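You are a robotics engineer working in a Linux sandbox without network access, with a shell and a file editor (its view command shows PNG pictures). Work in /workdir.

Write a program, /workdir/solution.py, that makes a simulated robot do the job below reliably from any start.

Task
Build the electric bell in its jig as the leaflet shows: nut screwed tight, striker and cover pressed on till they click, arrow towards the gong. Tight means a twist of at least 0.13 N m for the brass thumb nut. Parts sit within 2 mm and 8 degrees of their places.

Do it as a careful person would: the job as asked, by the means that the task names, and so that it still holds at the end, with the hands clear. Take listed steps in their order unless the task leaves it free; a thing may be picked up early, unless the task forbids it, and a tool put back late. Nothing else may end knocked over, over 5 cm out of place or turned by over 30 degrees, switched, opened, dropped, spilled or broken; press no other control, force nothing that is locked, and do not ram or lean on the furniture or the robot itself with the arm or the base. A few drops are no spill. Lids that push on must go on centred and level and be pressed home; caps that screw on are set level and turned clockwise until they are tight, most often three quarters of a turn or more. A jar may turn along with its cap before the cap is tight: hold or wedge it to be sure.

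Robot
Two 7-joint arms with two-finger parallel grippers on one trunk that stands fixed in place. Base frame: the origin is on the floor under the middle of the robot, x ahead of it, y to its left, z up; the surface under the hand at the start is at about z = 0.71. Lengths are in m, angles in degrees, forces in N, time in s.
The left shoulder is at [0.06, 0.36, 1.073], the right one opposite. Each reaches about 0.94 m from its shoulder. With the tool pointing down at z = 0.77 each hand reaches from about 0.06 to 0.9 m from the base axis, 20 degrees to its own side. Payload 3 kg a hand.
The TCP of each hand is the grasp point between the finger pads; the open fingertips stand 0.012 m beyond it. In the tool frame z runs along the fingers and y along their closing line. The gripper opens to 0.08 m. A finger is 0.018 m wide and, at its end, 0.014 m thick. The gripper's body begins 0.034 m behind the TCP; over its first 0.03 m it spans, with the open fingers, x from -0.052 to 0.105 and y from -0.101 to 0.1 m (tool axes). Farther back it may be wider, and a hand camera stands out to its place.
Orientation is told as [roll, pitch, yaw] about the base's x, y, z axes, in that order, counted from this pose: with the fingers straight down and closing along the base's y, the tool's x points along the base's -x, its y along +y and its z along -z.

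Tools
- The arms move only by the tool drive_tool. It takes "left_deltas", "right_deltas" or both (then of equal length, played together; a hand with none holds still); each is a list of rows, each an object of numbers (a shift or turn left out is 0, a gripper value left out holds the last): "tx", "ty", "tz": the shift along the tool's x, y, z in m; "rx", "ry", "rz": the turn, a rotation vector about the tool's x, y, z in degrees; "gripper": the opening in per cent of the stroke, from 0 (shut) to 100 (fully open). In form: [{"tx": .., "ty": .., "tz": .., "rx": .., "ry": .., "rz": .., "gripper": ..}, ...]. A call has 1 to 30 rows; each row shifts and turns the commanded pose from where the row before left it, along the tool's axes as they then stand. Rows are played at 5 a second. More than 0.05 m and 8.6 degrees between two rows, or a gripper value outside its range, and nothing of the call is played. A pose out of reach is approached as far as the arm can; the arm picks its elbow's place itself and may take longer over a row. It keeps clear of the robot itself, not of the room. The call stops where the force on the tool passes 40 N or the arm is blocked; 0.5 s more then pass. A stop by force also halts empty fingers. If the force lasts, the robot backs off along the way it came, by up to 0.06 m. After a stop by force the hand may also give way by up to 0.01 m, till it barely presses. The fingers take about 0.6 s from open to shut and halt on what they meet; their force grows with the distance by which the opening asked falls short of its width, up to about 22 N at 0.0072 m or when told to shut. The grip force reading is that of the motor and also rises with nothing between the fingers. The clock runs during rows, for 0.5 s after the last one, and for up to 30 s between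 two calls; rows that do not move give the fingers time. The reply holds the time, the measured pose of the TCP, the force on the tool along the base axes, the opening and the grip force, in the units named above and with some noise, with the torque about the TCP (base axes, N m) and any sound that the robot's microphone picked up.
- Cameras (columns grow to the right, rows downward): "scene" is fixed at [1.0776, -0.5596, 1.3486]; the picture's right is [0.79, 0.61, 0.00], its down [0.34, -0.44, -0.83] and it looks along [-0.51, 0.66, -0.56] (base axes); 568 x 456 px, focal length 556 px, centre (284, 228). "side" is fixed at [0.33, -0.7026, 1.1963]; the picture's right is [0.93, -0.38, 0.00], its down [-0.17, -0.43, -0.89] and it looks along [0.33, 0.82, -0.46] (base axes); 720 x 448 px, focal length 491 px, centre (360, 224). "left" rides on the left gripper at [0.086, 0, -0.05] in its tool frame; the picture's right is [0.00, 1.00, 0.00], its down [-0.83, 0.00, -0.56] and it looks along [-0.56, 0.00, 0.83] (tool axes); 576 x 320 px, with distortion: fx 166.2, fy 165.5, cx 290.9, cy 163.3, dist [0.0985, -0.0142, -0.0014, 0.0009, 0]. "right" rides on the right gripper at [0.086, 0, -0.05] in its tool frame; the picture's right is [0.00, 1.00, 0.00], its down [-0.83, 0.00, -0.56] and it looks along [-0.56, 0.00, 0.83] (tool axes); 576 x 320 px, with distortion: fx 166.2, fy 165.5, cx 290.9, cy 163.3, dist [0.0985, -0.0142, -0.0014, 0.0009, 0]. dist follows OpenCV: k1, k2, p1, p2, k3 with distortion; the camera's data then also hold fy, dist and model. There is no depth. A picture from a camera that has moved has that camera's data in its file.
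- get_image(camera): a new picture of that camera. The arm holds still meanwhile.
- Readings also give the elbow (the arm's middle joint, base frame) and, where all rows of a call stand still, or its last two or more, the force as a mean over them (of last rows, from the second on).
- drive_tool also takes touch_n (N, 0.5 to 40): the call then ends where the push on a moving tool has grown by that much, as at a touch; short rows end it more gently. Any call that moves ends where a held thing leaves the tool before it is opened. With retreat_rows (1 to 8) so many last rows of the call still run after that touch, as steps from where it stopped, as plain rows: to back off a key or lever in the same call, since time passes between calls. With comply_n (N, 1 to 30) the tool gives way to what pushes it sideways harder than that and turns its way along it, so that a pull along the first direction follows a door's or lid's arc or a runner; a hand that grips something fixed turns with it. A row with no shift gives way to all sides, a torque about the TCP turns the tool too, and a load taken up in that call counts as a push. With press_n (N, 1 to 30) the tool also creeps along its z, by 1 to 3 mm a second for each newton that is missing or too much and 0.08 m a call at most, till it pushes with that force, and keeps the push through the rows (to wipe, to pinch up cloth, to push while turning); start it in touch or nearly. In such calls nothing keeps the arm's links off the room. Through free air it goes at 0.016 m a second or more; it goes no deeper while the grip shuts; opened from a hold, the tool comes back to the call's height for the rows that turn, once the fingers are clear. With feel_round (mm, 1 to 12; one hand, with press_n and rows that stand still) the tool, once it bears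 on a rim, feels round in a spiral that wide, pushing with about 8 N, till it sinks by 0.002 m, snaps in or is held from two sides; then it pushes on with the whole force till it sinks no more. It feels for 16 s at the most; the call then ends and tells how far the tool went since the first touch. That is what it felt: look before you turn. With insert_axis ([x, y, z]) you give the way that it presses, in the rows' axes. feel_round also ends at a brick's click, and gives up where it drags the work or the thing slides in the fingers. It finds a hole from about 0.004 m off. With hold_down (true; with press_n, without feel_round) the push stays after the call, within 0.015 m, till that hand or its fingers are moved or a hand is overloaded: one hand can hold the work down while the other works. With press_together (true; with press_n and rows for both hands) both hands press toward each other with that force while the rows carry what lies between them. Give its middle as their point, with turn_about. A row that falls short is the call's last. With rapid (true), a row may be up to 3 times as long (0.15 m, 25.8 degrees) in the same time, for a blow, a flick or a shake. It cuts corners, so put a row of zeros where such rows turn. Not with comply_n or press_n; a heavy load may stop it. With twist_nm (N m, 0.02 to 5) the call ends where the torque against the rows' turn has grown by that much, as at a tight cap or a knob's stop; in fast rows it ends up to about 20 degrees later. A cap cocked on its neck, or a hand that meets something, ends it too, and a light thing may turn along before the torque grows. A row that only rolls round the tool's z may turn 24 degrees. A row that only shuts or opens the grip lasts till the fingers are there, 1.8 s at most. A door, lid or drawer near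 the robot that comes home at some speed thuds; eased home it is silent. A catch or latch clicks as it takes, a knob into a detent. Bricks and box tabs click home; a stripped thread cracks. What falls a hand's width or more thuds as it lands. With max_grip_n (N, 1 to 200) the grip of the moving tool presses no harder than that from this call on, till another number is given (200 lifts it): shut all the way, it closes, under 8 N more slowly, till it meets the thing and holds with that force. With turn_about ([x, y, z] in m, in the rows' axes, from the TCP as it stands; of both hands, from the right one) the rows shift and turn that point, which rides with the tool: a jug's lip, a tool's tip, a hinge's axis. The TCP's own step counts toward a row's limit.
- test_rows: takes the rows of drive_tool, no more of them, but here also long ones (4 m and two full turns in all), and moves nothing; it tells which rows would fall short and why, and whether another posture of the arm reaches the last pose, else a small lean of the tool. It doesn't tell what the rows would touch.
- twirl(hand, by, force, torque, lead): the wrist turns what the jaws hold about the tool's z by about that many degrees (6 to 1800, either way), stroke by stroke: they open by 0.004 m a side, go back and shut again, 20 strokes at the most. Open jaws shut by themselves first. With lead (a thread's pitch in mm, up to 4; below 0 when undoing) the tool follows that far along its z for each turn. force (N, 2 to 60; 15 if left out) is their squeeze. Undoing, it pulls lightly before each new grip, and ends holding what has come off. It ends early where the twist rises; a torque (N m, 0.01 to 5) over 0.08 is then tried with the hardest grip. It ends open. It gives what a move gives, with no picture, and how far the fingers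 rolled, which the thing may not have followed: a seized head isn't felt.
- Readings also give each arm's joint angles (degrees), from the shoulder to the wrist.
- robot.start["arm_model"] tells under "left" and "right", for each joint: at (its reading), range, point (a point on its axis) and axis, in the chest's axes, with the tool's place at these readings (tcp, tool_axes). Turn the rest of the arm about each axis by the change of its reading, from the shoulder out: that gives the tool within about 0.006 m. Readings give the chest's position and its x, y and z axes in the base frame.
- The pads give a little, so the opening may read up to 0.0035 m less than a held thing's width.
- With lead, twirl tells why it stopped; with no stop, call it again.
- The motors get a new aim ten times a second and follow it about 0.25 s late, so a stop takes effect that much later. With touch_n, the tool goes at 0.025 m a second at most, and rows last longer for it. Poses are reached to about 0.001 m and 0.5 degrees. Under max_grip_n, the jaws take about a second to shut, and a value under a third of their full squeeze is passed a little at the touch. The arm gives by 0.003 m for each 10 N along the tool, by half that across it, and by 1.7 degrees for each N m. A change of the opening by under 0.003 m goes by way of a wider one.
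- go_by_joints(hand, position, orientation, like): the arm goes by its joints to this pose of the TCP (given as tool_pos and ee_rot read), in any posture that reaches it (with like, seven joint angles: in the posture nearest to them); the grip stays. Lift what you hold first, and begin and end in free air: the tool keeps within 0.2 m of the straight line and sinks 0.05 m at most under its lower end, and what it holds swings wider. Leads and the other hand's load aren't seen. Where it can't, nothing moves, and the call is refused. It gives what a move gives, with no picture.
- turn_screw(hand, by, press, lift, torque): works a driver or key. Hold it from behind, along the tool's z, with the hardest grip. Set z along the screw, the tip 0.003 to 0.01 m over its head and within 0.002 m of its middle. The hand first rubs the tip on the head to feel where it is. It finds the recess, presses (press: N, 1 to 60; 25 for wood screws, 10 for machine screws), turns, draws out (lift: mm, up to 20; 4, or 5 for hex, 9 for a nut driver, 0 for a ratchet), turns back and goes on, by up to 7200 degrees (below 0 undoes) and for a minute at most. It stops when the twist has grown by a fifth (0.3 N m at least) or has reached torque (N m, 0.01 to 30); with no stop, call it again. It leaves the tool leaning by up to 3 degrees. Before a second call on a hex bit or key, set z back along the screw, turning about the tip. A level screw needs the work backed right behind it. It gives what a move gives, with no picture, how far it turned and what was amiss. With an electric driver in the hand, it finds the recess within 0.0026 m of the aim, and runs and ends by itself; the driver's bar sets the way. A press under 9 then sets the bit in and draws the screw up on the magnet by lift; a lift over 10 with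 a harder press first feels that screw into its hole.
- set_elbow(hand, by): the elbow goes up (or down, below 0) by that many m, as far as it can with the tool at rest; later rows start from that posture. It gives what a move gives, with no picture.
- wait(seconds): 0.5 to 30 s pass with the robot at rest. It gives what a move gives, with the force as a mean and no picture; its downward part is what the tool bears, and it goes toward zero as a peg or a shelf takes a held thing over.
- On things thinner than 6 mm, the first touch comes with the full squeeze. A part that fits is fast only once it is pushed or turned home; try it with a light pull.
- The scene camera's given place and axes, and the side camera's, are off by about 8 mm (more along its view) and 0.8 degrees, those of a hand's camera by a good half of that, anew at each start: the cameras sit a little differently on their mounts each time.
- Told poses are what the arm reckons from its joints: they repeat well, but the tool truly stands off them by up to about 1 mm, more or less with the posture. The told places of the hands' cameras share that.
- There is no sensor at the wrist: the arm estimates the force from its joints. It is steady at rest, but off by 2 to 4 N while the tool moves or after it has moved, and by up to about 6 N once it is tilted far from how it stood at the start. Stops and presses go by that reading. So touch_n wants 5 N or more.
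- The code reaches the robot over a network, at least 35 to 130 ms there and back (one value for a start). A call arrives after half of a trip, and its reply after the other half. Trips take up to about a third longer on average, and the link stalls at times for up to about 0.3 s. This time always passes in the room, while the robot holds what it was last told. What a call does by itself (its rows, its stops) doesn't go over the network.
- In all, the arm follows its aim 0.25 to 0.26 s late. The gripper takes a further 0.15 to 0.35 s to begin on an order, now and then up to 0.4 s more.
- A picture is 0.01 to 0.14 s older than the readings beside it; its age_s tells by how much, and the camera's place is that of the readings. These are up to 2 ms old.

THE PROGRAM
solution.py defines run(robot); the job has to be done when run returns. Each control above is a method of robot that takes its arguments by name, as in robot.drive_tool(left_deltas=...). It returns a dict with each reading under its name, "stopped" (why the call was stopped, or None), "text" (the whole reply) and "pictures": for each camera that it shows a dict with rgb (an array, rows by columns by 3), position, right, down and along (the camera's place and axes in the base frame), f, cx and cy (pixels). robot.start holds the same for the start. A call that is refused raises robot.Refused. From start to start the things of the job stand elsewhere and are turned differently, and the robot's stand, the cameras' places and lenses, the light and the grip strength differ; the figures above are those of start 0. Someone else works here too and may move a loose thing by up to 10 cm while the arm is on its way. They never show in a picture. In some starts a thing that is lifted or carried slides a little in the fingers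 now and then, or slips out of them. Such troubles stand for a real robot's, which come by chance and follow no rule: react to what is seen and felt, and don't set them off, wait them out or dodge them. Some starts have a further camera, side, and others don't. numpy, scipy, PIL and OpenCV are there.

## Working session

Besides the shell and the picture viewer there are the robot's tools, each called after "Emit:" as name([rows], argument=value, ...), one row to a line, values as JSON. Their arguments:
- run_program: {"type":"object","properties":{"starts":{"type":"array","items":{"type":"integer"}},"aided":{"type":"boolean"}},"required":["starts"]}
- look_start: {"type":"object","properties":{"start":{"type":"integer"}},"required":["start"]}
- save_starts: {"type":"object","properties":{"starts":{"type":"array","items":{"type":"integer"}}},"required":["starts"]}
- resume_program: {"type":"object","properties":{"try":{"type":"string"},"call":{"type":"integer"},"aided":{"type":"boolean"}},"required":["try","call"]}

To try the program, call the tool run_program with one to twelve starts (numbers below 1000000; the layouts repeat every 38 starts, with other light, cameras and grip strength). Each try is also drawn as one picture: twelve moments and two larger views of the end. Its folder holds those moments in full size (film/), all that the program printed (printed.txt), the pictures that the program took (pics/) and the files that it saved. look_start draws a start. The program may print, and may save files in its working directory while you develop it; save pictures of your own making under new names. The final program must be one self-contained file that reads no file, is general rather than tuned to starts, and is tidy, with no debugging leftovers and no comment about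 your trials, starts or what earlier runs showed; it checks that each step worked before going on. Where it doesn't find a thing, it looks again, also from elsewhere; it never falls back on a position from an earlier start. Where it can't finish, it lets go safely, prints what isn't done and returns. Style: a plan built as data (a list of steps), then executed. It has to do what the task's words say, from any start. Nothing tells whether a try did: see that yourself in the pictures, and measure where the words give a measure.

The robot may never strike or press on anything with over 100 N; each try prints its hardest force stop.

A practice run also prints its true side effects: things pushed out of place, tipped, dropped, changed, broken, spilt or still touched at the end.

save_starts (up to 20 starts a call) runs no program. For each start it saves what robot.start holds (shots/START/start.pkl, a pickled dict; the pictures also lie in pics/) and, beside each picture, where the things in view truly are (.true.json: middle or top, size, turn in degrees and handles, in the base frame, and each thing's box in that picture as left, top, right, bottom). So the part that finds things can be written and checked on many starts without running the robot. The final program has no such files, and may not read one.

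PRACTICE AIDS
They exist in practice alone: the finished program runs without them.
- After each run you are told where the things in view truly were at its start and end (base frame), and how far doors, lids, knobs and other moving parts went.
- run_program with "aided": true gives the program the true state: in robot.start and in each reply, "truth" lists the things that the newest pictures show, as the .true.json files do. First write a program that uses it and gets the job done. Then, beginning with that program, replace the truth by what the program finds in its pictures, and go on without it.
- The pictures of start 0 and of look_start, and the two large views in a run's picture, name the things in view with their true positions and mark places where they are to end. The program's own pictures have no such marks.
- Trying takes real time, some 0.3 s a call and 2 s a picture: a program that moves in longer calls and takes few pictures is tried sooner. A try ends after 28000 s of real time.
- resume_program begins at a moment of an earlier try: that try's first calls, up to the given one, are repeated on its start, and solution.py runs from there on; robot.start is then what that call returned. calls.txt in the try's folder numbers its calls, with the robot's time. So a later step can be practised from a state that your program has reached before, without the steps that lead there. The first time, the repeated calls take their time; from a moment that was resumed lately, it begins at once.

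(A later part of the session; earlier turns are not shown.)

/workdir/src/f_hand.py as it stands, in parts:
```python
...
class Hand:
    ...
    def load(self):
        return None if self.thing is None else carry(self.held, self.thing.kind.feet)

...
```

Emit:
run_program(starts=[114,115,118,120,121,131,132,151,126])

```text
start 114: the program ran to its end; ended at 1054 s after 434 calls; force stops 0; side effects: none; picture: runs/021_start114/film.png
truly, at the start (base frame, m): iron yoke middle [0.606, 0.086, 0.739], turned -81.0 degrees; bell coil middle [0.438, 0.101, 0.734], turned -102.0 degrees; bell coil middle [0.409, 0.191, 0.723], turned 89.0 degrees; white gong spacer middle [0.529, -0.236, 0.734], turned 45.0 degrees; chrome gong middle [0.436, 0.001, 0.733], turned -83.0 degrees; brass thumb nut middle [0.527, -0.31, 0.717], turned 106.0 degrees; bell striker middle [0.61, 0.177, 0.731], turned -115.0 degrees; red bell cover middle [0.672, -0.232, 0.741], turned 15.0 degrees; bell leaflet middle [0.521, 0.455, 0.843], turned -92.0 degrees; tape strip middle [0.808, -0.203, 0.8], turned -85.0 degrees; tape strip middle [0.807, -0.225, 0.8], turned -85.0 degrees; black bell base middle [0.535, -0.027, 0.747], turned -90.0 degrees; tape strip middle [0.81, -0.128, 0.8], turned -87.0 degrees; tape strip middle [0.809, -0.113, 0.8], turned -87.0 degrees; tape strip length middle [0.82, -0.202, 0.8], turned to -0.1 degrees (shut 0.0, open 110.0); tape strip middle [0.81, -0.099, 0.8], turned -86.0 degrees
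truly, at the end (base frame, m): iron yoke middle [0.535, 0.002, 0.747], turned -90.0 degrees; bell coil middle [0.55, 0.002, 0.75], turned -90.0 degrees; bell coil middle [0.52, 0.002, 0.75], turned -90.0 degrees; white gong spacer middle [0.535, -0.063, 0.742], turned 139.0 degrees; chrome gong middle [0.535, -0.063, 0.744], turned 43.0 degrees; brass thumb nut middle [0.535, -0.063, 0.759], turned -162.0 degrees; bell striker middle [0.535, -0.005, 0.764], turned -89.0 degrees; red bell cover middle [0.535, 0.012, 0.757], turned -90.0 degrees; taped coil middle [0.18, 0.76, 0.757], turned -43.0 degrees; taped coil middle [0.135, 0.755, 0.757], turned 57.0 degrees; taped coil middle [0.155, 0.795, 0.757], turned -36.0 degrees; taped coil middle [0.09, 0.76, 0.757], turned 18.0 degrees; taped coil middle [0.11, 0.8, 0.757], turned -73.0 degrees; taped coil middle [0.04, 0.75, 0.757], turned -80.0 degrees; taped coil middle [0.055, 0.795, 0.757], turned -56.0 degrees; bell leaflet middle [0.521, 0.455, 0.843], turned -92.0 degrees
truly, parts that move: tape strip length turns from 0 (shut) to 110 (open) degrees: -0.1 at the start, -0.1 to -0.1 on the way, -0.1 at the end; tape strip length turns from 0 (shut) to 110 (open) degrees: -0.1 at the start, -0.1 to -0.1 on the way, -0.1 at the end; tape strip length turns from 0 (shut) to 110 (open) degrees: -0.1 at the start, -0.1 to -0.1 on the way, -0.1 at the end; tape strip length turns from 0 (shut) to 110 (open) degrees: 0.1 at the start, 0.1 to 0.1 on the way, 0.1 at the end; tape strip length turns from 0 (shut) to 110 (open) degrees: -0.1 at the start, -0.1 to -0.1 on the way, -0.1 at the end; tape strip length turns from 0 (shut) to 110 (open) degrees: -0.1 at the start, -0.1 to -0.1 on the way, -0.1 at the end;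 tape strip length turns from 0 (shut) to 110 (open) degrees: -0.1 at the start, -0.1 to -0.1 on the way, -0.1 at the end; tape strip length turns from 0 (shut) to 110 (open) degrees: 0.1 at the start, 0.1 to 0.1 on the way, 0.1 at the end
The bell is built.

start 115: the program ran to its end; ended at 801 s after 355 calls; force stops 0; side effects: none; picture: runs/021_start115/film.png
truly, at the start (base frame, m): iron yoke middle [0.624, -0.196, 0.73], turned -97.0 degrees; bell coil middle [0.416, -0.065, 0.734], turned -82.0 degrees; bell coil middle [0.557, -0.112, 0.734], turned 73.0 degrees; white gong spacer middle [0.367, -0.114, 0.719], turned -27.0 degrees; chrome gong middle [0.453, -0.285, 0.73], turned -51.0 degrees; brass thumb nut middle [0.4, 0.014, 0.732], turned 24.0 degrees; bell striker middle [0.65, -0.086, 0.716], turned -19.0 degrees; red bell cover middle [0.625, 0.11, 0.741], turned 104.0 degrees; wound coil middle [0.848, 0.174, 0.937], turned -90.0 degrees; wound coil middle [0.848, 0.074, 0.937], turned -90.0 degrees; tape strip middle [0.759, 0.076, 0.8], turned -86.0 degrees; tape strip middle [0.757, 0.062, 0.8], turned -87.0 degrees; tape strip middle [0.758, 0.048, 0.8], turned -87.0 degrees; tape strip middle [0.756, 0.032, 0.8], turned -87.0 degrees; wound coil middle [0.848, -0.026, 0.937], turned -90.0 degrees; turret clamp lever middle [0.872, 0.27, 0.914], turned to -0.0 degrees (shut 0.0, open 55.0)
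truly, at the end (base frame, m): iron yoke middle [0.485, 0.002, 0.747], turned -89.0 degrees; bell coil middle [0.5, 0.002, 0.75], turned -90.0 degrees; bell coil middle [0.47, 0.002, 0.75], turned 91.0 degrees; white gong spacer middle [0.485, -0.064, 0.742], turned -117.0 degrees; chrome gong middle [0.485, -0.064, 0.744], turned 142.0 degrees; brass thumb nut middle [0.485, -0.063, 0.759], turned 26.0 degrees; bell striker middle [0.485, -0.005, 0.764], turned -89.0 degrees; red bell cover middle [0.485, 0.012, 0.757], turned -90.0 degrees; taped coil middle [0.13, 0.76, 0.757], turned -43.0 degrees; taped coil middle [0.085, 0.755, 0.757], turned 57.0 degrees; bell leaflet middle [0.469, 0.458, 0.843], turned -91.0 degrees; taped coil middle [0.105, 0.795, 0.757], turned -36.0 degrees; taped coil middle [0.04, 0.76, 0.757], turned 18.0 degrees; taped coil middle [-0.01, 0.75, 0.757], turned -80.0 degrees
truly, parts that move: turret clamp lever turns from 0 (shut) to 55 (open) degrees: -0 at the start, -0 to -0 on the way, -0 at the end; tape strip length turns from 0 (shut) to 110 (open) degrees: -0.1 at the start, -0.1 to -0.1 on the way, -0.1 at the end; tape strip end turns from 0 (shut) to 110 (open) degrees: -0 at the start, -0 to -0 on the way, -0 at the end; tape strip end turns from 0 (shut) to 110 (open) degrees: -0 at the start, -0 to -0 on the way, -0 at the end; tape strip length turns from 0 (shut) to 110 (open) degrees: -0.1 at the start, -0.1 to -0.1 on the way, -0.1 at the end; tape strip length turns from 0 (shut) to 110 (open) degrees: -0.1 at the start, -0.1 to -0.1 on the way, -0.1 at the end; tape strip length turns from 0 (shut) to 110 (open) degrees: 0.1 at the start, 0.1 to 0.1 on the way, 0.1 at the end; tape strip length turns from 0 (shut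) to 110 (open) degrees: -0.1 at the start, -0.1 to -0.1 on the way, -0.1 at the end
nut: the nut is not where it was
The bell is built.

start 118: the program ran to its end; ended at 858 s after 361 calls; force stops 0; side effects: none; picture: runs/021_start118/film.png
truly, at the start (base frame, m): iron yoke middle [0.394, -0.046, 0.739], turned -34.0 degrees; bell coil middle [0.522, 0.002, 0.734], turned 157.0 degrees; bell coil middle [0.358, 0.008, 0.723], turned 83.0 degrees; white gong spacer middle [0.371, -0.135, 0.719], turned -48.0 degrees; chrome gong middle [0.622, -0.051, 0.718], turned 90.0 degrees; brass thumb nut middle [0.386, -0.402, 0.717], turned 135.0 degrees; bell striker middle [0.543, 0.085, 0.738], turned 24.0 degrees; red bell cover middle [0.412, -0.281, 0.748], turned -92.0 degrees; tape strip middle [0.757, 0.063, 0.8], turned -86.0 degrees; wound coil middle [0.848, 0.074, 0.937], turned -90.0 degrees; brown scrap box middle [0.753, 0.256, 0.78], turned -86.0 degrees; tape strip length middle [0.769, 0.064, 0.8], turned to -0.1 degrees (shut 0.0, open 110.0); tape strip middle [0.759, 0.049, 0.8], turned -86.0 degrees; turret clamp lever middle [0.872, 0.17, 0.914], turned to -0.0 degrees (shut 0.0, open 55.0); tape strip length middle [0.781, 0.065, 0.8], turned to 0.1 degrees (shut 0.0, open 110.0); tape strip length middle [0.771, 0.049, 0.8], turned to -0.1 degrees (shut 0.0, open 110.0)
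truly, at the end (base frame, m): iron yoke middle [0.485, -0.098, 0.747], turned -90.0 degrees; bell coil middle [0.5, -0.098, 0.75], turned 91.0 degrees; bell coil middle [0.47, -0.098, 0.75], turned -90.0 degrees; chrome gong middle [0.485, -0.162, 0.744], turned 13.0 degrees; brass thumb nut middle [0.485, -0.163, 0.759], turned -95.0 degrees; bell striker middle [0.485, -0.105, 0.764], turned -90.0 degrees; red bell cover middle [0.485, -0.088, 0.757], turned -90.0 degrees; taped coil middle [0.13, 0.66, 0.757], turned -43.0 degrees; taped coil middle [0.105, 0.695, 0.757], turned -36.0 degrees; taped coil middle [0.085, 0.655, 0.757], turned 57.0 degrees; taped coil middle [0.06, 0.7, 0.757], turned -73.0 degrees; taped coil middle [0.04, 0.66, 0.757], turned 18.0 degrees; taped coil middle [0.03, 0.74, 0.757], turned 41.0 degrees; taped coil middle [0.005, 0.695, 0.757], turned -56.0 degrees; taped coil middle [-0.01, 0.65, 0.757], turned -80.0 degrees
truly, parts that move: tape strip length turns from 0 (shut) to 110 (open) degrees: -0.1 at the start, -0.1 to -0.1 on the way, -0.1 at the end; turret clamp lever turns from 0 (shut) to 55 (open) degrees: -0 at the start, -0 to -0 on the way, -0 at the end; tape strip length turns from 0 (shut) to 110 (open) degrees: 0.1 at the start, 0.1 to 0.1 on the way, 0.1 at the end; tape strip length turns from 0 (shut) to 110 (open) degrees: -0.1 at the start, -0.1 to -0.1 on the way, -0.1 at the end; tape strip length turns from 0 (shut) to 110 (open) degrees: -0.1 at the start, -0.1 to -0.1 on the way, -0.1 at the end; tape strip length turns from 0 (shut) to 110 (open) degrees: -0.1 at the start, -0.1 to -0.1 on the way, -0.1 at the end; tape strip length turns from 0 (shut) to 110 (open) degrees: -0.1 at the start, -0.1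 to -0.1 on the way, -0.1 at the end; tape strip length turns from 0 (shut) to 110 (open) degrees: -0.1 at the start, -0.1 to -0.1 on the way, -0.1 at the end
The bell is built.

start 120: the program ran to its end; ended at 958 s after 410 calls; force stops 0; side effects: none; picture: runs/021_start120/film.png
truly, at the start (base frame, m): iron yoke middle [0.665, 0.166, 0.715], turned 21.0 degrees; bell coil middle [0.422, -0.088, 0.726], turned -47.0 degrees; bell coil middle [0.445, 0.09, 0.734], turned 16.0 degrees; white gong spacer middle [0.47, -0.051, 0.734], turned 109.0 degrees; chrome gong middle [0.647, -0.25, 0.729], turned -21.0 degrees; brass thumb nut middle [0.529, -0.289, 0.732], turned -17.0 degrees; bell striker middle [0.672, 0.005, 0.716], turned 71.0 degrees; red bell cover middle [0.471, -0.376, 0.733], turned -103.0 degrees; bell leaflet middle [0.526, 0.412, 0.843], turned -93.0 degrees; black bell base middle [0.535, -0.077, 0.747], turned -90.0 degrees; bell board middle [0.535, -0.077, 0.724], turned -90.0 degrees; tape strip middle [0.807, -0.275, 0.8], turned -85.0 degrees; tape strip middle [0.808, -0.253, 0.8], turned -85.0 degrees; started masking tape roll middle [0.726, -0.216, 0.714], turned -90.0 degrees; tape strip length middle [0.82, -0.252, 0.8], turned to -0.1 degrees (shut 0.0, open 110.0); tape strip middle [0.809, -0.163, 0.8], turned -87.0 degrees
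truly, at the end (base frame, m): iron yoke middle [0.535, -0.048, 0.747], turned 90.0 degrees; bell coil middle [0.52, -0.048, 0.75], turned 90.0 degrees; bell coil middle [0.55, -0.048, 0.75], turned -90.0 degrees; white gong spacer middle [0.536, -0.113, 0.742], turned -155.0 degrees; chrome gong middle [0.536, -0.113, 0.744], turned 74.0 degrees; brass thumb nut middle [0.535, -0.112, 0.759], turned -8.0 degrees; bell striker middle [0.535, -0.054, 0.764], turned -90.0 degrees; red bell cover middle [0.535, -0.037, 0.757], turned -90.0 degrees
truly, parts that move: tape strip length turns from 0 (shut) to 110 (open) degrees: -0.1 at the start, -0.2 to 0.1 on the way, -0.1 at the end; tape strip length turns from 0 (shut) to 110 (open) degrees: -0.1 at the start, -0.1 to -0.1 on the way, -0.1 at the end; tape strip length turns from 0 (shut) to 110 (open) degrees: 0.1 at the start, 0.1 to 0.1 on the way, 0.1 at the end; tape strip length turns from 0 (shut) to 110 (open) degrees: 0.1 at the start, 0.1 to 0.1 on the way, 0.1 at the end; tape strip length turns from 0 (shut) to 110 (open) degrees: -0 at the start, -0 to -0 on the way, -0 at the end; tape strip length turns from 0 (shut) to 110 (open) degrees: -0 at the start, -0 to -0 on the way, -0 at the end; tape strip end turns from 0 (shut) to 110 (open) degrees: -0 at the start, -0 to -0 on the way, -0 at the end; tape strip end turns from 0 (shut) to 110 (open) degrees: -0 at the start, -0 to -0 on the way, -0 at the end
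yoke: no clear way for the right hand
yoke: there is no room to set the yoke down
The bell is built.

start 121: the program ran to its end; ended at 1289 s after 517 calls; force stops 0; side effects: none; picture: runs/021_start121/film.png
truly, at the start (base frame, m): iron yoke middle [0.716, 0.177, 0.715], turned 25.0 degrees; bell coil middle [0.568, 0.088, 0.734], turned 103.0 degrees; bell coil middle [0.622, 0.196, 0.734], turned -61.0 degrees; white gong spacer middle [0.552, -0.335, 0.718], turned -34.0 degrees; chrome gong middle [0.689, -0.261, 0.728], turned -28.0 degrees; brass thumb nut middle [0.528, -0.216, 0.732], turned -134.0 degrees; bell striker middle [0.664, 0.1, 0.726], turned -5.0 degrees; red bell cover middle [0.677, -0.165, 0.748], turned -174.0 degrees; bell leaflet middle [0.594, 0.452, 0.843], turned -91.0 degrees; black bell base middle [0.585, -0.027, 0.747], turned -90.0 degrees; bell board middle [0.585, -0.027, 0.724], turned -90.0 degrees; tape strip middle [0.857, -0.225, 0.8], turned -85.0 degrees; tape strip middle [0.858, -0.203, 0.8], turned -85.0 degrees; started masking tape roll middle [0.776, -0.166, 0.714], turned -90.0 degrees; tape strip length middle [0.87, -0.224, 0.8], turned to -0.1 degrees (shut 0.0, open 110.0); tape strip length middle [0.87, -0.202, 0.8], turned to -0.1 degrees (shut 0.0, open 110.0)
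truly, at the end (base frame, m): iron yoke middle [0.586, 0.002, 0.747], turned -90.0 degrees; bell coil middle [0.571, 0.002, 0.75], turned 91.0 degrees; bell coil middle [0.601, 0.002, 0.75], turned -90.0 degrees; white gong spacer middle [0.586, -0.063, 0.742], turned -57.0 degrees; chrome gong middle [0.585, -0.063, 0.744], turned 93.0 degrees; brass thumb nut middle [0.586, -0.063, 0.759], turned 154.0 degrees; bell striker middle [0.586, -0.005, 0.764], turned -90.0 degrees; red bell cover middle [0.586, 0.012, 0.757], turned -90.0 degrees; taped coil middle [0.23, 0.76, 0.757], turned -43.0 degrees; taped coil middle [0.185, 0.755, 0.757], turned 57.0 degrees; taped coil middle [0.14, 0.76, 0.757], turned 18.0 degrees; taped coil middle [0.205, 0.795, 0.757], turned -36.0 degrees; taped coil middle [0.16, 0.8, 0.757], turned -73.0 degrees; taped coil middle [0.09, 0.75, 0.757], turned -80.0 degrees; taped coil middle [0.105, 0.795, 0.757], turned -56.0 degrees; taped coil middle [0.13, 0.84, 0.757], turned 41.0 degrees
truly, parts that move: tape strip length turns from 0 (shut) to 110 (open) degrees: -0.1 at the start, -0.1 to -0.1 on the way, -0.1 at the end; tape strip length turns from 0 (shut) to 110 (open) degrees: -0.1 at the start, -0.1 to -0.1 on the way, -0.1 at the end; tape strip length turns from 0 (shut) to 110 (open) degrees: 0.1 at the start, 0.1 to 0.1 on the way, 0.1 at the end; tape strip length turns from 0 (shut) to 110 (open) degrees: -0.1 at the start, -0.1 to -0.1 on the way, -0.1 at the end; tape strip length turns from 0 (shut) to 110 (open) degrees: -0.1 at the start, -0.1 to -0.1 on the way, -0.1 at the end; tape strip length turns from 0 (shut) to 110 (open) degrees: -0.1 at the start, -0.1 to -0.1 on the way, -0.1 at the end; tape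 strip length turns from 0 (shut) to 110 (open) degrees: -0.1 at the start, -0.1 to -0.1 on the way, -0.1 at the end; tape strip length turns from 0 (shut) to 110 (open) degrees: -0.1 at the start, -0.1 to -0.1 on the way, -0.1 at the end
yoke: stopped in row 7 (left hand): the held thing left the tool; the commanded pose is now the measured one
coil: stopped in row 1 (right hand): the held thing left the tool; the commanded pose is now the measured one
The bell is built.

start 131: the program ran to its end; ended at 1134 s after 456 calls; force stops 0; side effects: none; picture: runs/021_start131/film.png
truly, at the start (base frame, m): iron yoke middle [0.715, 0.187, 0.715], turned 159.0 degrees; bell coil middle [0.47, -0.003, 0.719], turned -64.0 degrees; bell coil middle [0.469, 0.183, 0.719], turned 143.0 degrees; white gong spacer middle [0.629, -0.331, 0.719], turned 134.0 degrees; chrome gong middle [0.538, -0.334, 0.718], turned 42.0 degrees; brass thumb nut middle [0.684, -0.327, 0.717], turned -25.0 degrees; bell striker middle [0.701, -0.023, 0.719], turned 90.0 degrees; red bell cover middle [0.681, 0.09, 0.748], turned 8.0 degrees; black bell base middle [0.585, -0.027, 0.747], turned -90.0 degrees; bell board middle [0.585, -0.027, 0.724], turned -90.0 degrees; bell leaflet middle [0.59, 0.452, 0.843], turned -89.0 degrees; tape strip middle [0.859, 0.076, 0.8], turned -86.0 degrees; started masking tape roll middle [0.776, -0.166, 0.714], turned -90.0 degrees; tape strip middle [0.858, -0.203, 0.8], turned -85.0 degrees; tape strip middle [0.857, -0.225, 0.8], turned -85.0 degrees; tape strip middle [0.86, -0.129, 0.8], turned -87.0 degrees
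truly, at the end (base frame, m): iron yoke middle [0.585, 0.002, 0.747], turned 90.0 degrees; bell coil middle [0.57, 0.002, 0.75], turned -90.0 degrees; bell coil middle [0.6, 0.002, 0.75], turned 90.0 degrees; white gong spacer middle [0.585, -0.063, 0.742], turned -159.0 degrees; chrome gong middle [0.585, -0.063, 0.744], turned 160.0 degrees; brass thumb nut middle [0.585, -0.063, 0.759], turned -92.0 degrees; bell striker middle [0.585, -0.005, 0.764], turned -90.0 degrees; red bell cover middle [0.585, 0.012, 0.757], turned -90.0 degrees; taped coil middle [0.23, 0.76, 0.757], turned -43.0 degrees; taped coil middle [0.185, 0.755, 0.757], turned 57.0 degrees; taped coil middle [0.14, 0.76, 0.757], turned 18.0 degrees; taped coil middle [0.205, 0.795, 0.757], turned -36.0 degrees; taped coil middle [0.16, 0.8, 0.757], turned -73.0 degrees; taped coil middle [0.09, 0.75, 0.757], turned -80.0 degrees; taped coil middle [0.105, 0.795, 0.757], turned -56.0 degrees; taped coil middle [0.13, 0.84, 0.757], turned 41.0 degrees
truly, parts that move: tape strip length turns from 0 (shut) to 110 (open) degrees: -0.1 at the start, -0.1 to 0 on the way, -0.1 at the end; tape strip length turns from 0 (shut) to 110 (open) degrees: -0.1 at the start, -0.1 to -0.1 on the way, -0.1 at the end; tape strip length turns from 0 (shut) to 110 (open) degrees: -0.1 at the start, -0.1 to -0.1 on the way, -0.1 at the end; tape strip length turns from 0 (shut) to 110 (open) degrees: -0.1 at the start, -0.1 to -0.1 on the way, -0.1 at the end; tape strip length turns from 0 (shut) to 110 (open) degrees: -0.1 at the start, -0.1 to -0.1 on the way, -0.1 at the end; tape strip length turns from 0 (shut) to 110 (open) degrees: -0.1 at the start, -0.1 to -0.1 on the way, -0.1 at the end; tape strip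 length turns from 0 (shut) to 110 (open) degrees: 0.1 at the start, 0.1 to 0.1 on the way, 0.1 at the end; tape strip end turns from 0 (shut) to 110 (open) degrees: -0 at the start, -0 to -0 on the way, -0 at the end
The bell is built.

start 132: the program ran to its end; ended at 1028 s after 434 calls; force stops 0; side effects: none; picture: runs/021_start132/film.png
truly, at the start (base frame, m): iron yoke middle [0.469, 0.181, 0.739], turned 100.0 degrees; bell coil middle [0.389, 0.174, 0.734], turned -155.0 degrees; bell coil middle [0.48, 0.296, 0.734], turned -174.0 degrees; white gong spacer middle [0.45, -0.205, 0.719], turned -164.0 degrees; chrome gong middle [0.559, -0.067, 0.733], turned -42.0 degrees; brass thumb nut middle [0.388, -0.084, 0.732], turned 79.0 degrees; bell striker middle [0.583, 0.263, 0.728], turned 102.0 degrees; red bell cover middle [0.607, 0.096, 0.743], turned -173.0 degrees; wound coil middle [0.848, -0.026, 0.937], turned -90.0 degrees; wound coil middle [0.848, -0.126, 0.937], turned -90.0 degrees; wound coil middle [0.848, 0.074, 0.937], turned -90.0 degrees; tape strip middle [0.76, -0.029, 0.8], turned -87.0 degrees; tape strip middle [0.759, -0.013, 0.8], turned -87.0 degrees; tape strip length middle [0.772, -0.028, 0.8], turned to -0.1 degrees (shut 0.0, open 110.0); tape strip middle [0.76, 0.0, 0.8], turned -86.0 degrees; tape strip middle [0.758, -0.103, 0.8], turned -85.0 degrees
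truly, at the end (base frame, m): iron yoke middle [0.486, 0.102, 0.747], turned 90.0 degrees; bell coil middle [0.5, 0.102, 0.75], turned -90.0 degrees; bell coil middle [0.471, 0.102, 0.75], turned -90.0 degrees; white gong spacer middle [0.485, 0.037, 0.742], turned -139.0 degrees; chrome gong middle [0.486, 0.037, 0.744], turned -45.0 degrees; brass thumb nut middle [0.486, 0.037, 0.759], turned 106.0 degrees; bell striker middle [0.486, 0.095, 0.764], turned -90.0 degrees; red bell cover middle [0.486, 0.112, 0.757], turned -90.0 degrees; bell leaflet middle [0.467, 0.551, 0.843], turned -89.0 degrees; taped coil middle [0.13, 0.86, 0.757], turned -43.0 degrees; taped coil middle [0.085, 0.855, 0.757], turned 57.0 degrees
truly, parts that move: tape strip length turns from 0 (shut) to 110 (open) degrees: -0.1 at the start, -0.1 to -0.1 on the way, -0.1 at the end; tape strip length turns from 0 (shut) to 110 (open) degrees: -0.1 at the start, -0.1 to -0.1 on the way, -0.1 at the end; tape strip length turns from 0 (shut) to 110 (open) degrees: -0.1 at the start, -0.1 to -0.1 on the way, -0.1 at the end; tape strip length turns from 0 (shut) to 110 (open) degrees: -0.1 at the start, -0.1 to -0.1 on the way, -0.1 at the end; tape strip length turns from 0 (shut) to 110 (open) degrees: 0 at the start, 0 to 0 on the way, 0 at the end; tape strip length turns from 0 (shut) to 110 (open) degrees: -0 at the start, -0 to -0 on the way, -0 at the end; tape strip length turns from 0 (shut) to 110 (open) degrees: -0.1 at the start, -0.1 to -0.1 on the way, -0.1 at the end; tape strip length turns from 0 (shut) to 110 (open) degrees: -0.1 at the start, -0.1 to -0.1 on the way, -0.1 at the end
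coil: the coil is not where it was
The bell is built.

start 151: the program ran to its end; ended at 927 s after 400 calls; force stops 0; side effects: none; picture: runs/021_start151/film.png
truly, at the start (base frame, m): iron yoke middle [0.721, 0.01, 0.739], turned 90.0 degrees; bell coil middle [0.514, -0.007, 0.719], turned 162.0 degrees; bell coil middle [0.776, 0.209, 0.722], turned -69.0 degrees; white gong spacer middle [0.575, -0.333, 0.719], turned -68.0 degrees; chrome gong middle [0.654, -0.319, 0.718], turned 141.0 degrees; brass thumb nut middle [0.539, -0.272, 0.732], turned -159.0 degrees; bell striker middle [0.659, 0.151, 0.734], turned 167.0 degrees; red bell cover middle [0.753, -0.131, 0.743], turned 4.0 degrees; black bell base middle [0.635, -0.027, 0.747], turned -90.0 degrees; bell board middle [0.635, -0.027, 0.724], turned -90.0 degrees; bell leaflet middle [0.635, 0.459, 0.843], turned -92.0 degrees; started masking tape roll middle [0.826, -0.166, 0.714], turned -90.0 degrees
truly, at the end (base frame, m): iron yoke middle [0.635, 0.003, 0.747], turned 90.0 degrees; bell coil middle [0.65, 0.003, 0.75], turned -89.0 degrees; bell coil middle [0.62, 0.003, 0.75], turned -90.0 degrees; white gong spacer middle [0.636, -0.062, 0.742], turned -66.0 degrees; chrome gong middle [0.636, -0.062, 0.744], turned 173.0 degrees; brass thumb nut middle [0.636, -0.062, 0.759], turned 145.0 degrees; bell striker middle [0.636, -0.004, 0.764], turned -89.0 degrees; red bell cover middle [0.636, 0.013, 0.757], turned -90.0 degrees; taped coil middle [0.235, 0.755, 0.757], turned 57.0 degrees; taped coil middle [0.28, 0.76, 0.757], turned -43.0 degrees; taped coil middle [0.19, 0.76, 0.757], turned 18.0 degrees; taped coil middle [0.14, 0.75, 0.757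], turned -80.0 degrees; taped coil middle [0.255, 0.795, 0.757], turned -36.0 degrees; taped coil middle [0.21, 0.8, 0.757], turned -73.0 degrees; taped coil middle [0.155, 0.795, 0.757], turned -56.0 degrees; taped coil middle [0.18, 0.84, 0.757], turned 41.0 degrees
truly, parts that move: tape strip length turns from 0 (shut) to 110 (open) degrees: -0.1 at the start, -0.1 to -0.1 on the way, -0.1 at the end; tape strip length turns from 0 (shut) to 110 (open) degrees: -0.1 at the start, -0.1 to -0.1 on the way, -0.1 at the end; tape strip length turns from 0 (shut) to 110 (open) degrees: -0.1 at the start, -0.1 to -0.1 on the way, -0.1 at the end; tape strip length turns from 0 (shut) to 110 (open) degrees: -0.1 at the start, -0.1 to -0.1 on the way, -0.1 at the end; tape strip length turns from 0 (shut) to 110 (open) degrees: -0.1 at the start, -0.1 to -0.1 on the way, -0.1 at the end; tape strip length turns from 0 (shut) to 110 (open) degrees: -0.1 at the start, -0.1 to -0.1 on the way, -0.1 at the end; tape strip length turns from 0 (shut) to 110 (open) degrees: -0.1 at the start, -0.1 to -0.1 on the way, -0.1 at the end; tape strip length turns from 0 (shut) to 110 (open) degrees: -0.1 at the start, -0.1 to -0.1 on the way, -0.1 at the end
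The bell is built.

start 126: the program ran to its end; ended at 761 s after 335 calls; force stops 0; side effects: none; picture: runs/021_start126/film.png
truly, at the start (base frame, m): iron yoke middle [0.506, -0.182, 0.739], turned -93.0 degrees; bell coil middle [0.707, 0.001, 0.719], turned -29.0 degrees; bell coil middle [0.503, -0.072, 0.734], turned 113.0 degrees; white gong spacer middle [0.68, -0.34, 0.734], turned -175.0 degrees; chrome gong middle [0.645, -0.405, 0.726], turned 177.0 degrees; brass thumb nut middle [0.66, -0.094, 0.732], turned -75.0 degrees; bell striker middle [0.666, 0.072, 0.731], turned -85.0 degrees; red bell cover middle [0.597, -0.275, 0.748], turned 46.0 degrees; bell leaflet middle [0.579, 0.357, 0.843], turned -91.0 degrees; black bell base middle [0.585, -0.127, 0.747], turned -90.0 degrees; bell board middle [0.585, -0.127, 0.724], turned -90.0 degrees; tape strip length middle [0.869, 0.064, 0.8], turned to -0.1 degrees (shut 0.0, open 110.0); tape strip middle [0.859, -0.024, 0.8], turned -86.0 degrees; tape strip middle [0.857, -0.038, 0.8], turned -87.0 degrees; tape strip middle [0.858, -0.052, 0.8], turned -87.0 degrees
truly, at the end (base frame, m): iron yoke middle [0.585, -0.098, 0.747], turned -90.0 degrees; bell coil middle [0.6, -0.097, 0.75], turned 90.0 degrees; bell coil middle [0.571, -0.097, 0.75], turned 90.0 degrees; white gong spacer middle [0.585, -0.163, 0.742], turned -33.0 degrees; chrome gong middle [0.585, -0.163, 0.744], turned -141.0 degrees; brass thumb nut middle [0.585, -0.163, 0.759], turned -78.0 degrees; bell striker middle [0.585, -0.105, 0.764], turned -90.0 degrees; red bell cover middle [0.585, -0.088, 0.757], turned -90.0 degrees; taped coil middle [0.23, 0.66, 0.757], turned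 -43.0 degrees; taped coil middle [0.185, 0.655, 0.757], turned 57.0 degrees; taped coil middle [0.205, 0.695, 0.757], turned -36.0 degrees; taped coil middle [0.14, 0.66, 0.757], turned 18.0 degrees; taped coil middle [0.16, 0.7, 0.757], turned -73.0 degrees; taped coil middle [0.09, 0.65, 0.757], turned -80.0 degrees; taped coil middle [0.105, 0.695, 0.757], turned -56.0 degrees; taped coil middle [0.13, 0.74, 0.757], turned 41.0 degrees
truly, parts that move: tape strip length turns from 0 (shut) to 110 (open) degrees: -0.1 at the start, -0.1 to -0.1 on the way, -0.1 at the end; tape strip length turns from 0 (shut) to 110 (open) degrees: -0.1 at the start, -0.1 to -0.1 on the way, -0.1 at the end; tape strip length turns from 0 (shut) to 110 (open) degrees: -0.1 at the start, -0.1 to -0.1 on the way, -0.1 at the end; tape strip length turns from 0 (shut) to 110 (open) degrees: -0.1 at the start, -0.1 to -0.1 on the way, -0.1 at the end; tape strip length turns from 0 (shut) to 110 (open) degrees: -0.1 at the start, -0.1 to -0.1 on the way, -0.1 at the end; tape strip length turns from 0 (shut) to 110 (open) degrees: -0.1 at the start, -0.1 to -0.1 on the way, -0.1 at the end; tape strip length turns from 0 (shut) to 110 (open) degrees: -0.1 at the start, -0.1 to -0.1 on the way, -0.1 at the end; tape strip length turns from 0 (shut) to 110 (open) degrees: -0.1 at the start, -0.1 to -0.1 on the way, -0.1 at the end
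The bell is built.
```

```bash
cd /workdir; cat dev/leaf.py; ls dev/*.png /tmp/leaf* 2>/dev/null | head; ls runs/021_start118/film
```

```text
import sys,glob,pickle,numpy as np
for run in sys.argv[1:]:
    last={}
    for f in sorted(glob.glob('/workdir/runs/%s/v*.pkl'%run)):
        d=pickle.load(open(f,'rb'))
        for t in d['truth'] or []:
            if any(k in t['name'] for k in ('leaflet','board','tape roll','scrap')):
                c=np.r_[1000*np.array(t['centre']),t.get('yaw',t.get('turn',0))]
                if t['name'] in last and np.abs(c-last[t['name']][0]).max()>0.7: print(run,t['name'],last[t['name']][1],'->',f[-8:-4],(c-last[t['name']][0]).round(1))
                if t['name'] not in last or np.abs(c-last[t['name']][0]).max()>0.7: last[t['name']]=[c,f[-8:-4]]
                last[t['name']][1]=f[-8:-4]
00_0s.png
01_24s.png
02_51s.png
03_115s.png
04_148s.png
05_193s.png
06_266s.png
07_341s.png
08_435s.png
09_570s.png
10_724s.png
11_858s.png
```

View /workdir/runs/021_start118/film.png

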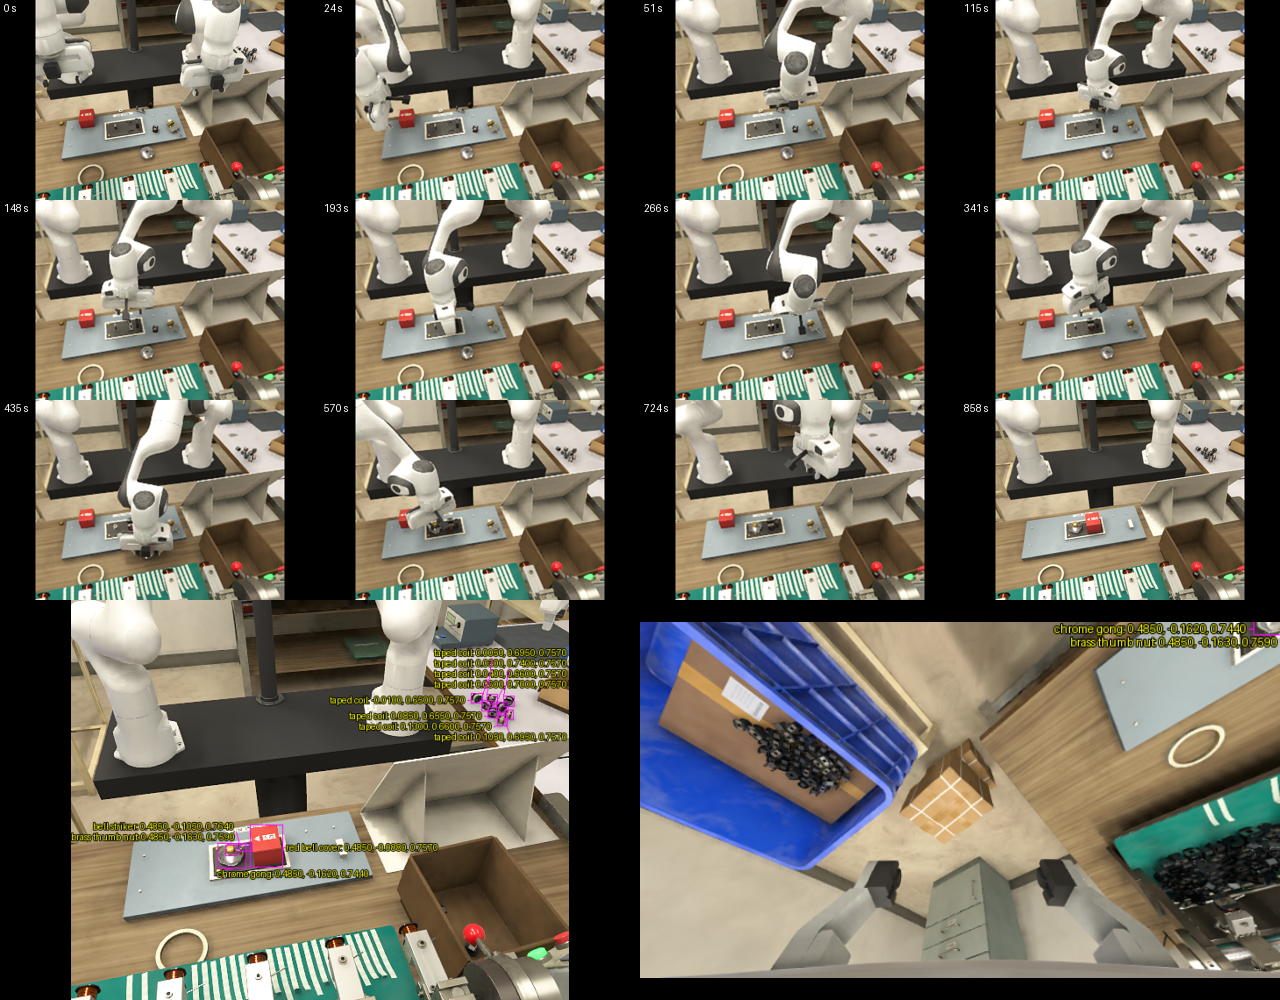

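```bash
cd /workdir && ls runs | head -30 | tr '\n' ' '; echo; ls runs/00[1-4]*/pics | head -40 | tr '\n' ' '; ls pics /tmp/*.png | head -60 | tr '\n' ' '; grep -il leaflet runs/00[1-5]*/solution.py | head
```

```text
002_start1 004_start0 005_start2 006_start21 007_start0 008_start0 009_start13 009_start5 009_start6 009_start8 010_start0 010_start11 010_start14 010_start17 010_start18 010_start19 010_start25 010_start29 010_start33 010_start37 010_start7 010_start9 011_start1 011_start2 011_start29 012_start29 013_start1 014_start0 014_start1 015_start0 
/tmp/a.png  pics: cover.png gong.png m.png m2.png nut.png spacer.png striker.png yoke.png runs/004_start0/solution.py
runs/005_start2/solution.pyls: cannot access 'runs/00[1-4]*/pics': No such file or directory
```

```bash
cd /workdir && ls runs/004_start0 runs/005_start2 runs/002_start1 | head -50 | tr '\n' ' '; ls shots/3 shots/3/pics; python3 - <<'P'
import glob,json,numpy as np,cv2
from PIL import Image
tiles=[]
for n in (0,3,8,12,17,21,26,33):
    for cam in ('side','left'):
        fs=glob.glob('/workdir/shots/%d/pics/*%s.true.json'%(n,cam))
        if not fs: continue
        tr=json.load(open(fs[0])); tr=tr if isinstance(tr,list) else tr.get('things',tr)
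        t=[x for x in tr if 'leaflet' in x['name']]
        if t: print(n,cam,t[0].get('box'))
P
```

```text
runs/002_start1:  runs/004_start0: calls.txt film film.png leaf0.pkl leaf0.png leaf1.pkl leaf1.png leaf2.pkl leaf2.png leaf3.pkl leaf3.png leaf4.pkl leaf4.png leaf5.pkl leaf5.png leaf6.pkl leaf6.png leaf7.pkl leaf7.png leaf8.pkl leaf8.png leaf9.pkl leaf9.png printed.txt solution.py  runs/005_start2: calls.txt film film.png leaf0.pkl leaf0.png leaf1.pkl leaf1.png leaf10.pkl leaf10.png leaf11.pkl leaf11.png leaf12.pkl leaf12.png leaf2.pkl leaf2.png leaf3.pkl leaf3.png leaf4.pkl leaf4.png leaf5.pkl shots/3:
pics
start.pkl

shots/3/pics:
000_left.json
000_left.png
000_left.true.json
000_right.json
000_right.png
000_right.true.json
000_scene.json
000_scene.png
000_scene.true.json
000_side.json
000_side.png
000_side.true.json
0 side [213, 58, 319, 224]
0 left [116, -16, 614, 163]
3 side [258, 82, 339, 218]
3 left [297, 117, 583, 276]
12 side [383, 40, 576, 235]
12 left [323, 93, 613, 307]
17 side [292, 79, 396, 223]
17 left [295, 1, 614, 273]
21 side [303, 65, 436, 239]
21 left [203, 16, 614, 283]
26 side [403, 138, 646, 448]
26 left [294, 37, 614, 223]
```

```bash
cd /workdir && python3 - <<'P'
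from PIL import Image
import glob
fs=['runs/004_start0/leaf%d.png'%k for k in (0,2,4,6,8)]+['runs/005_start2/leaf%d.png'%k for k in (0,3,6,9)]
ims=[Image.open(f).convert('RGB') for f in fs]; print([i.size for i in ims])
W=Image.new('RGB',(576*3,320*3))
for k,i in enumerate(ims): W.paste(i.resize((576,320)),(576*(k%3),320*(k//3)))
W.save('/tmp/a.png')
P
```

```text
[(576, 320), (576, 320), (576, 320), (576, 320), (576, 320), (576, 320), (576, 320), (576, 320), (576, 320)]
```

View /tmp/a.png

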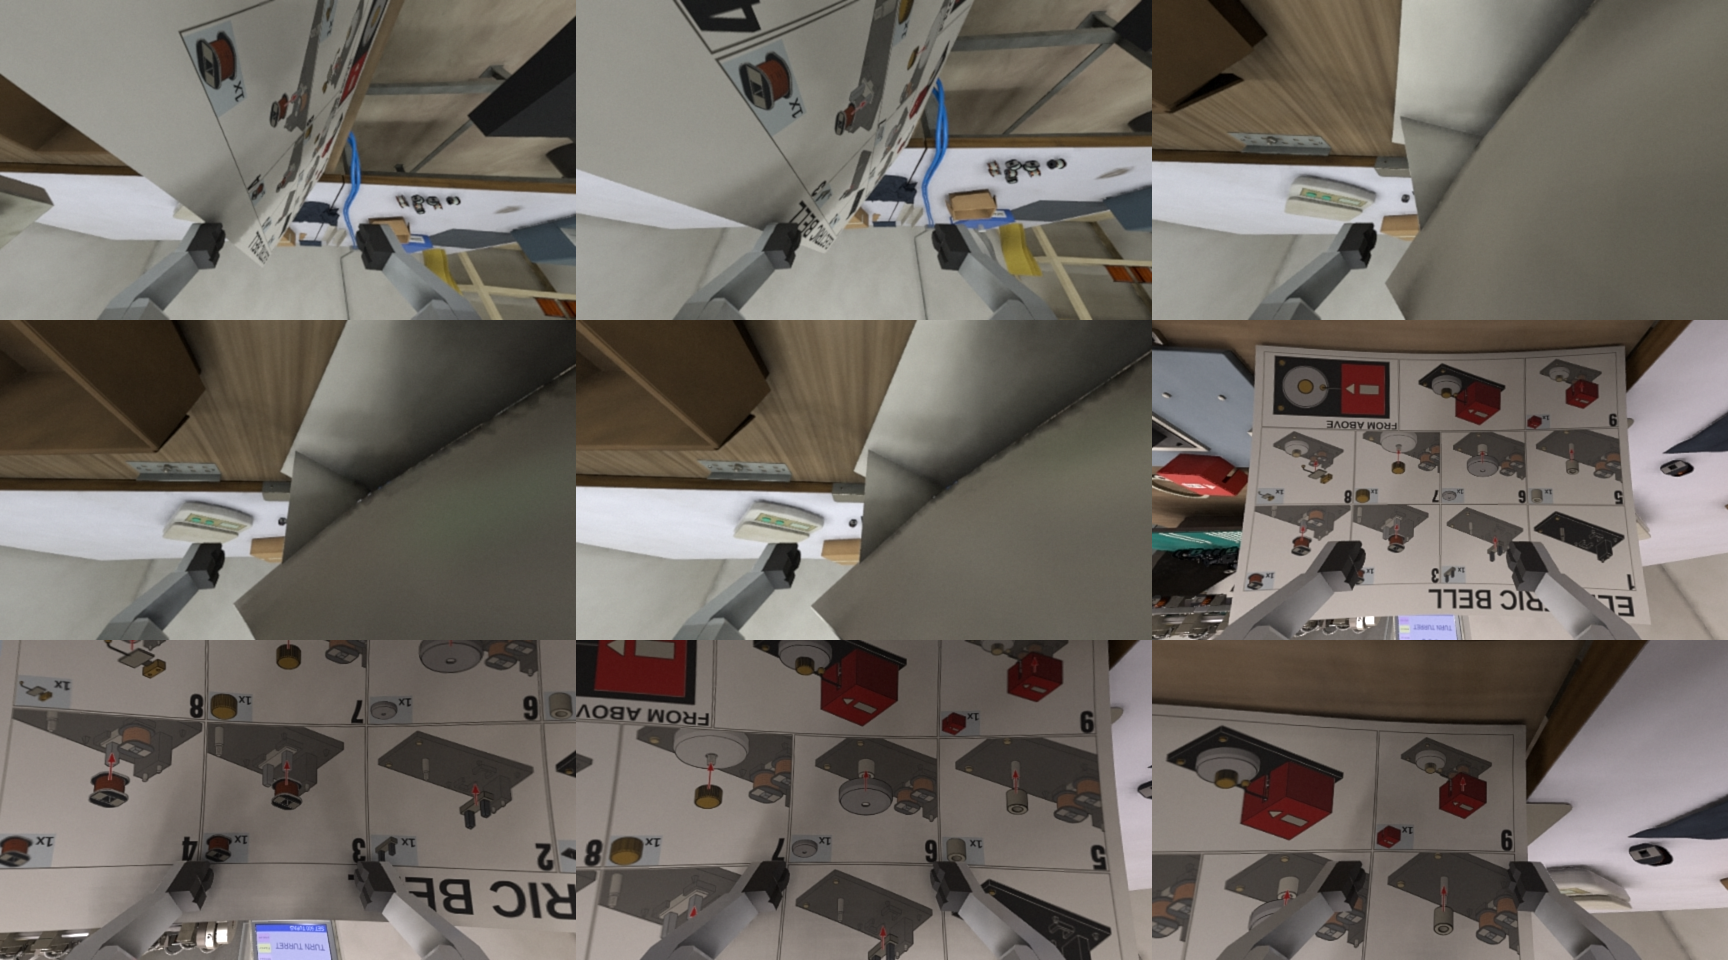

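```bash
cd /workdir && python3 - <<'P'
from PIL import Image, ImageOps
a=Image.open('runs/005_start2/leaf3.png').convert('RGB').crop((0,60,576,240)).rotate(180).resize((1728,540),Image.LANCZOS)
b=Image.open('runs/005_start2/leaf0.png').convert('RGB').crop((80,20,500,300)).rotate(180).resize((1050,700),Image.LANCZOS)
W=Image.new('RGB',(1728,1240)); W.paste(ImageOps.autocontrast(a,1),(0,0)); W.paste(b,(0,540)); W.save('/tmp/a.png')
P
```

```text
(no output)
```

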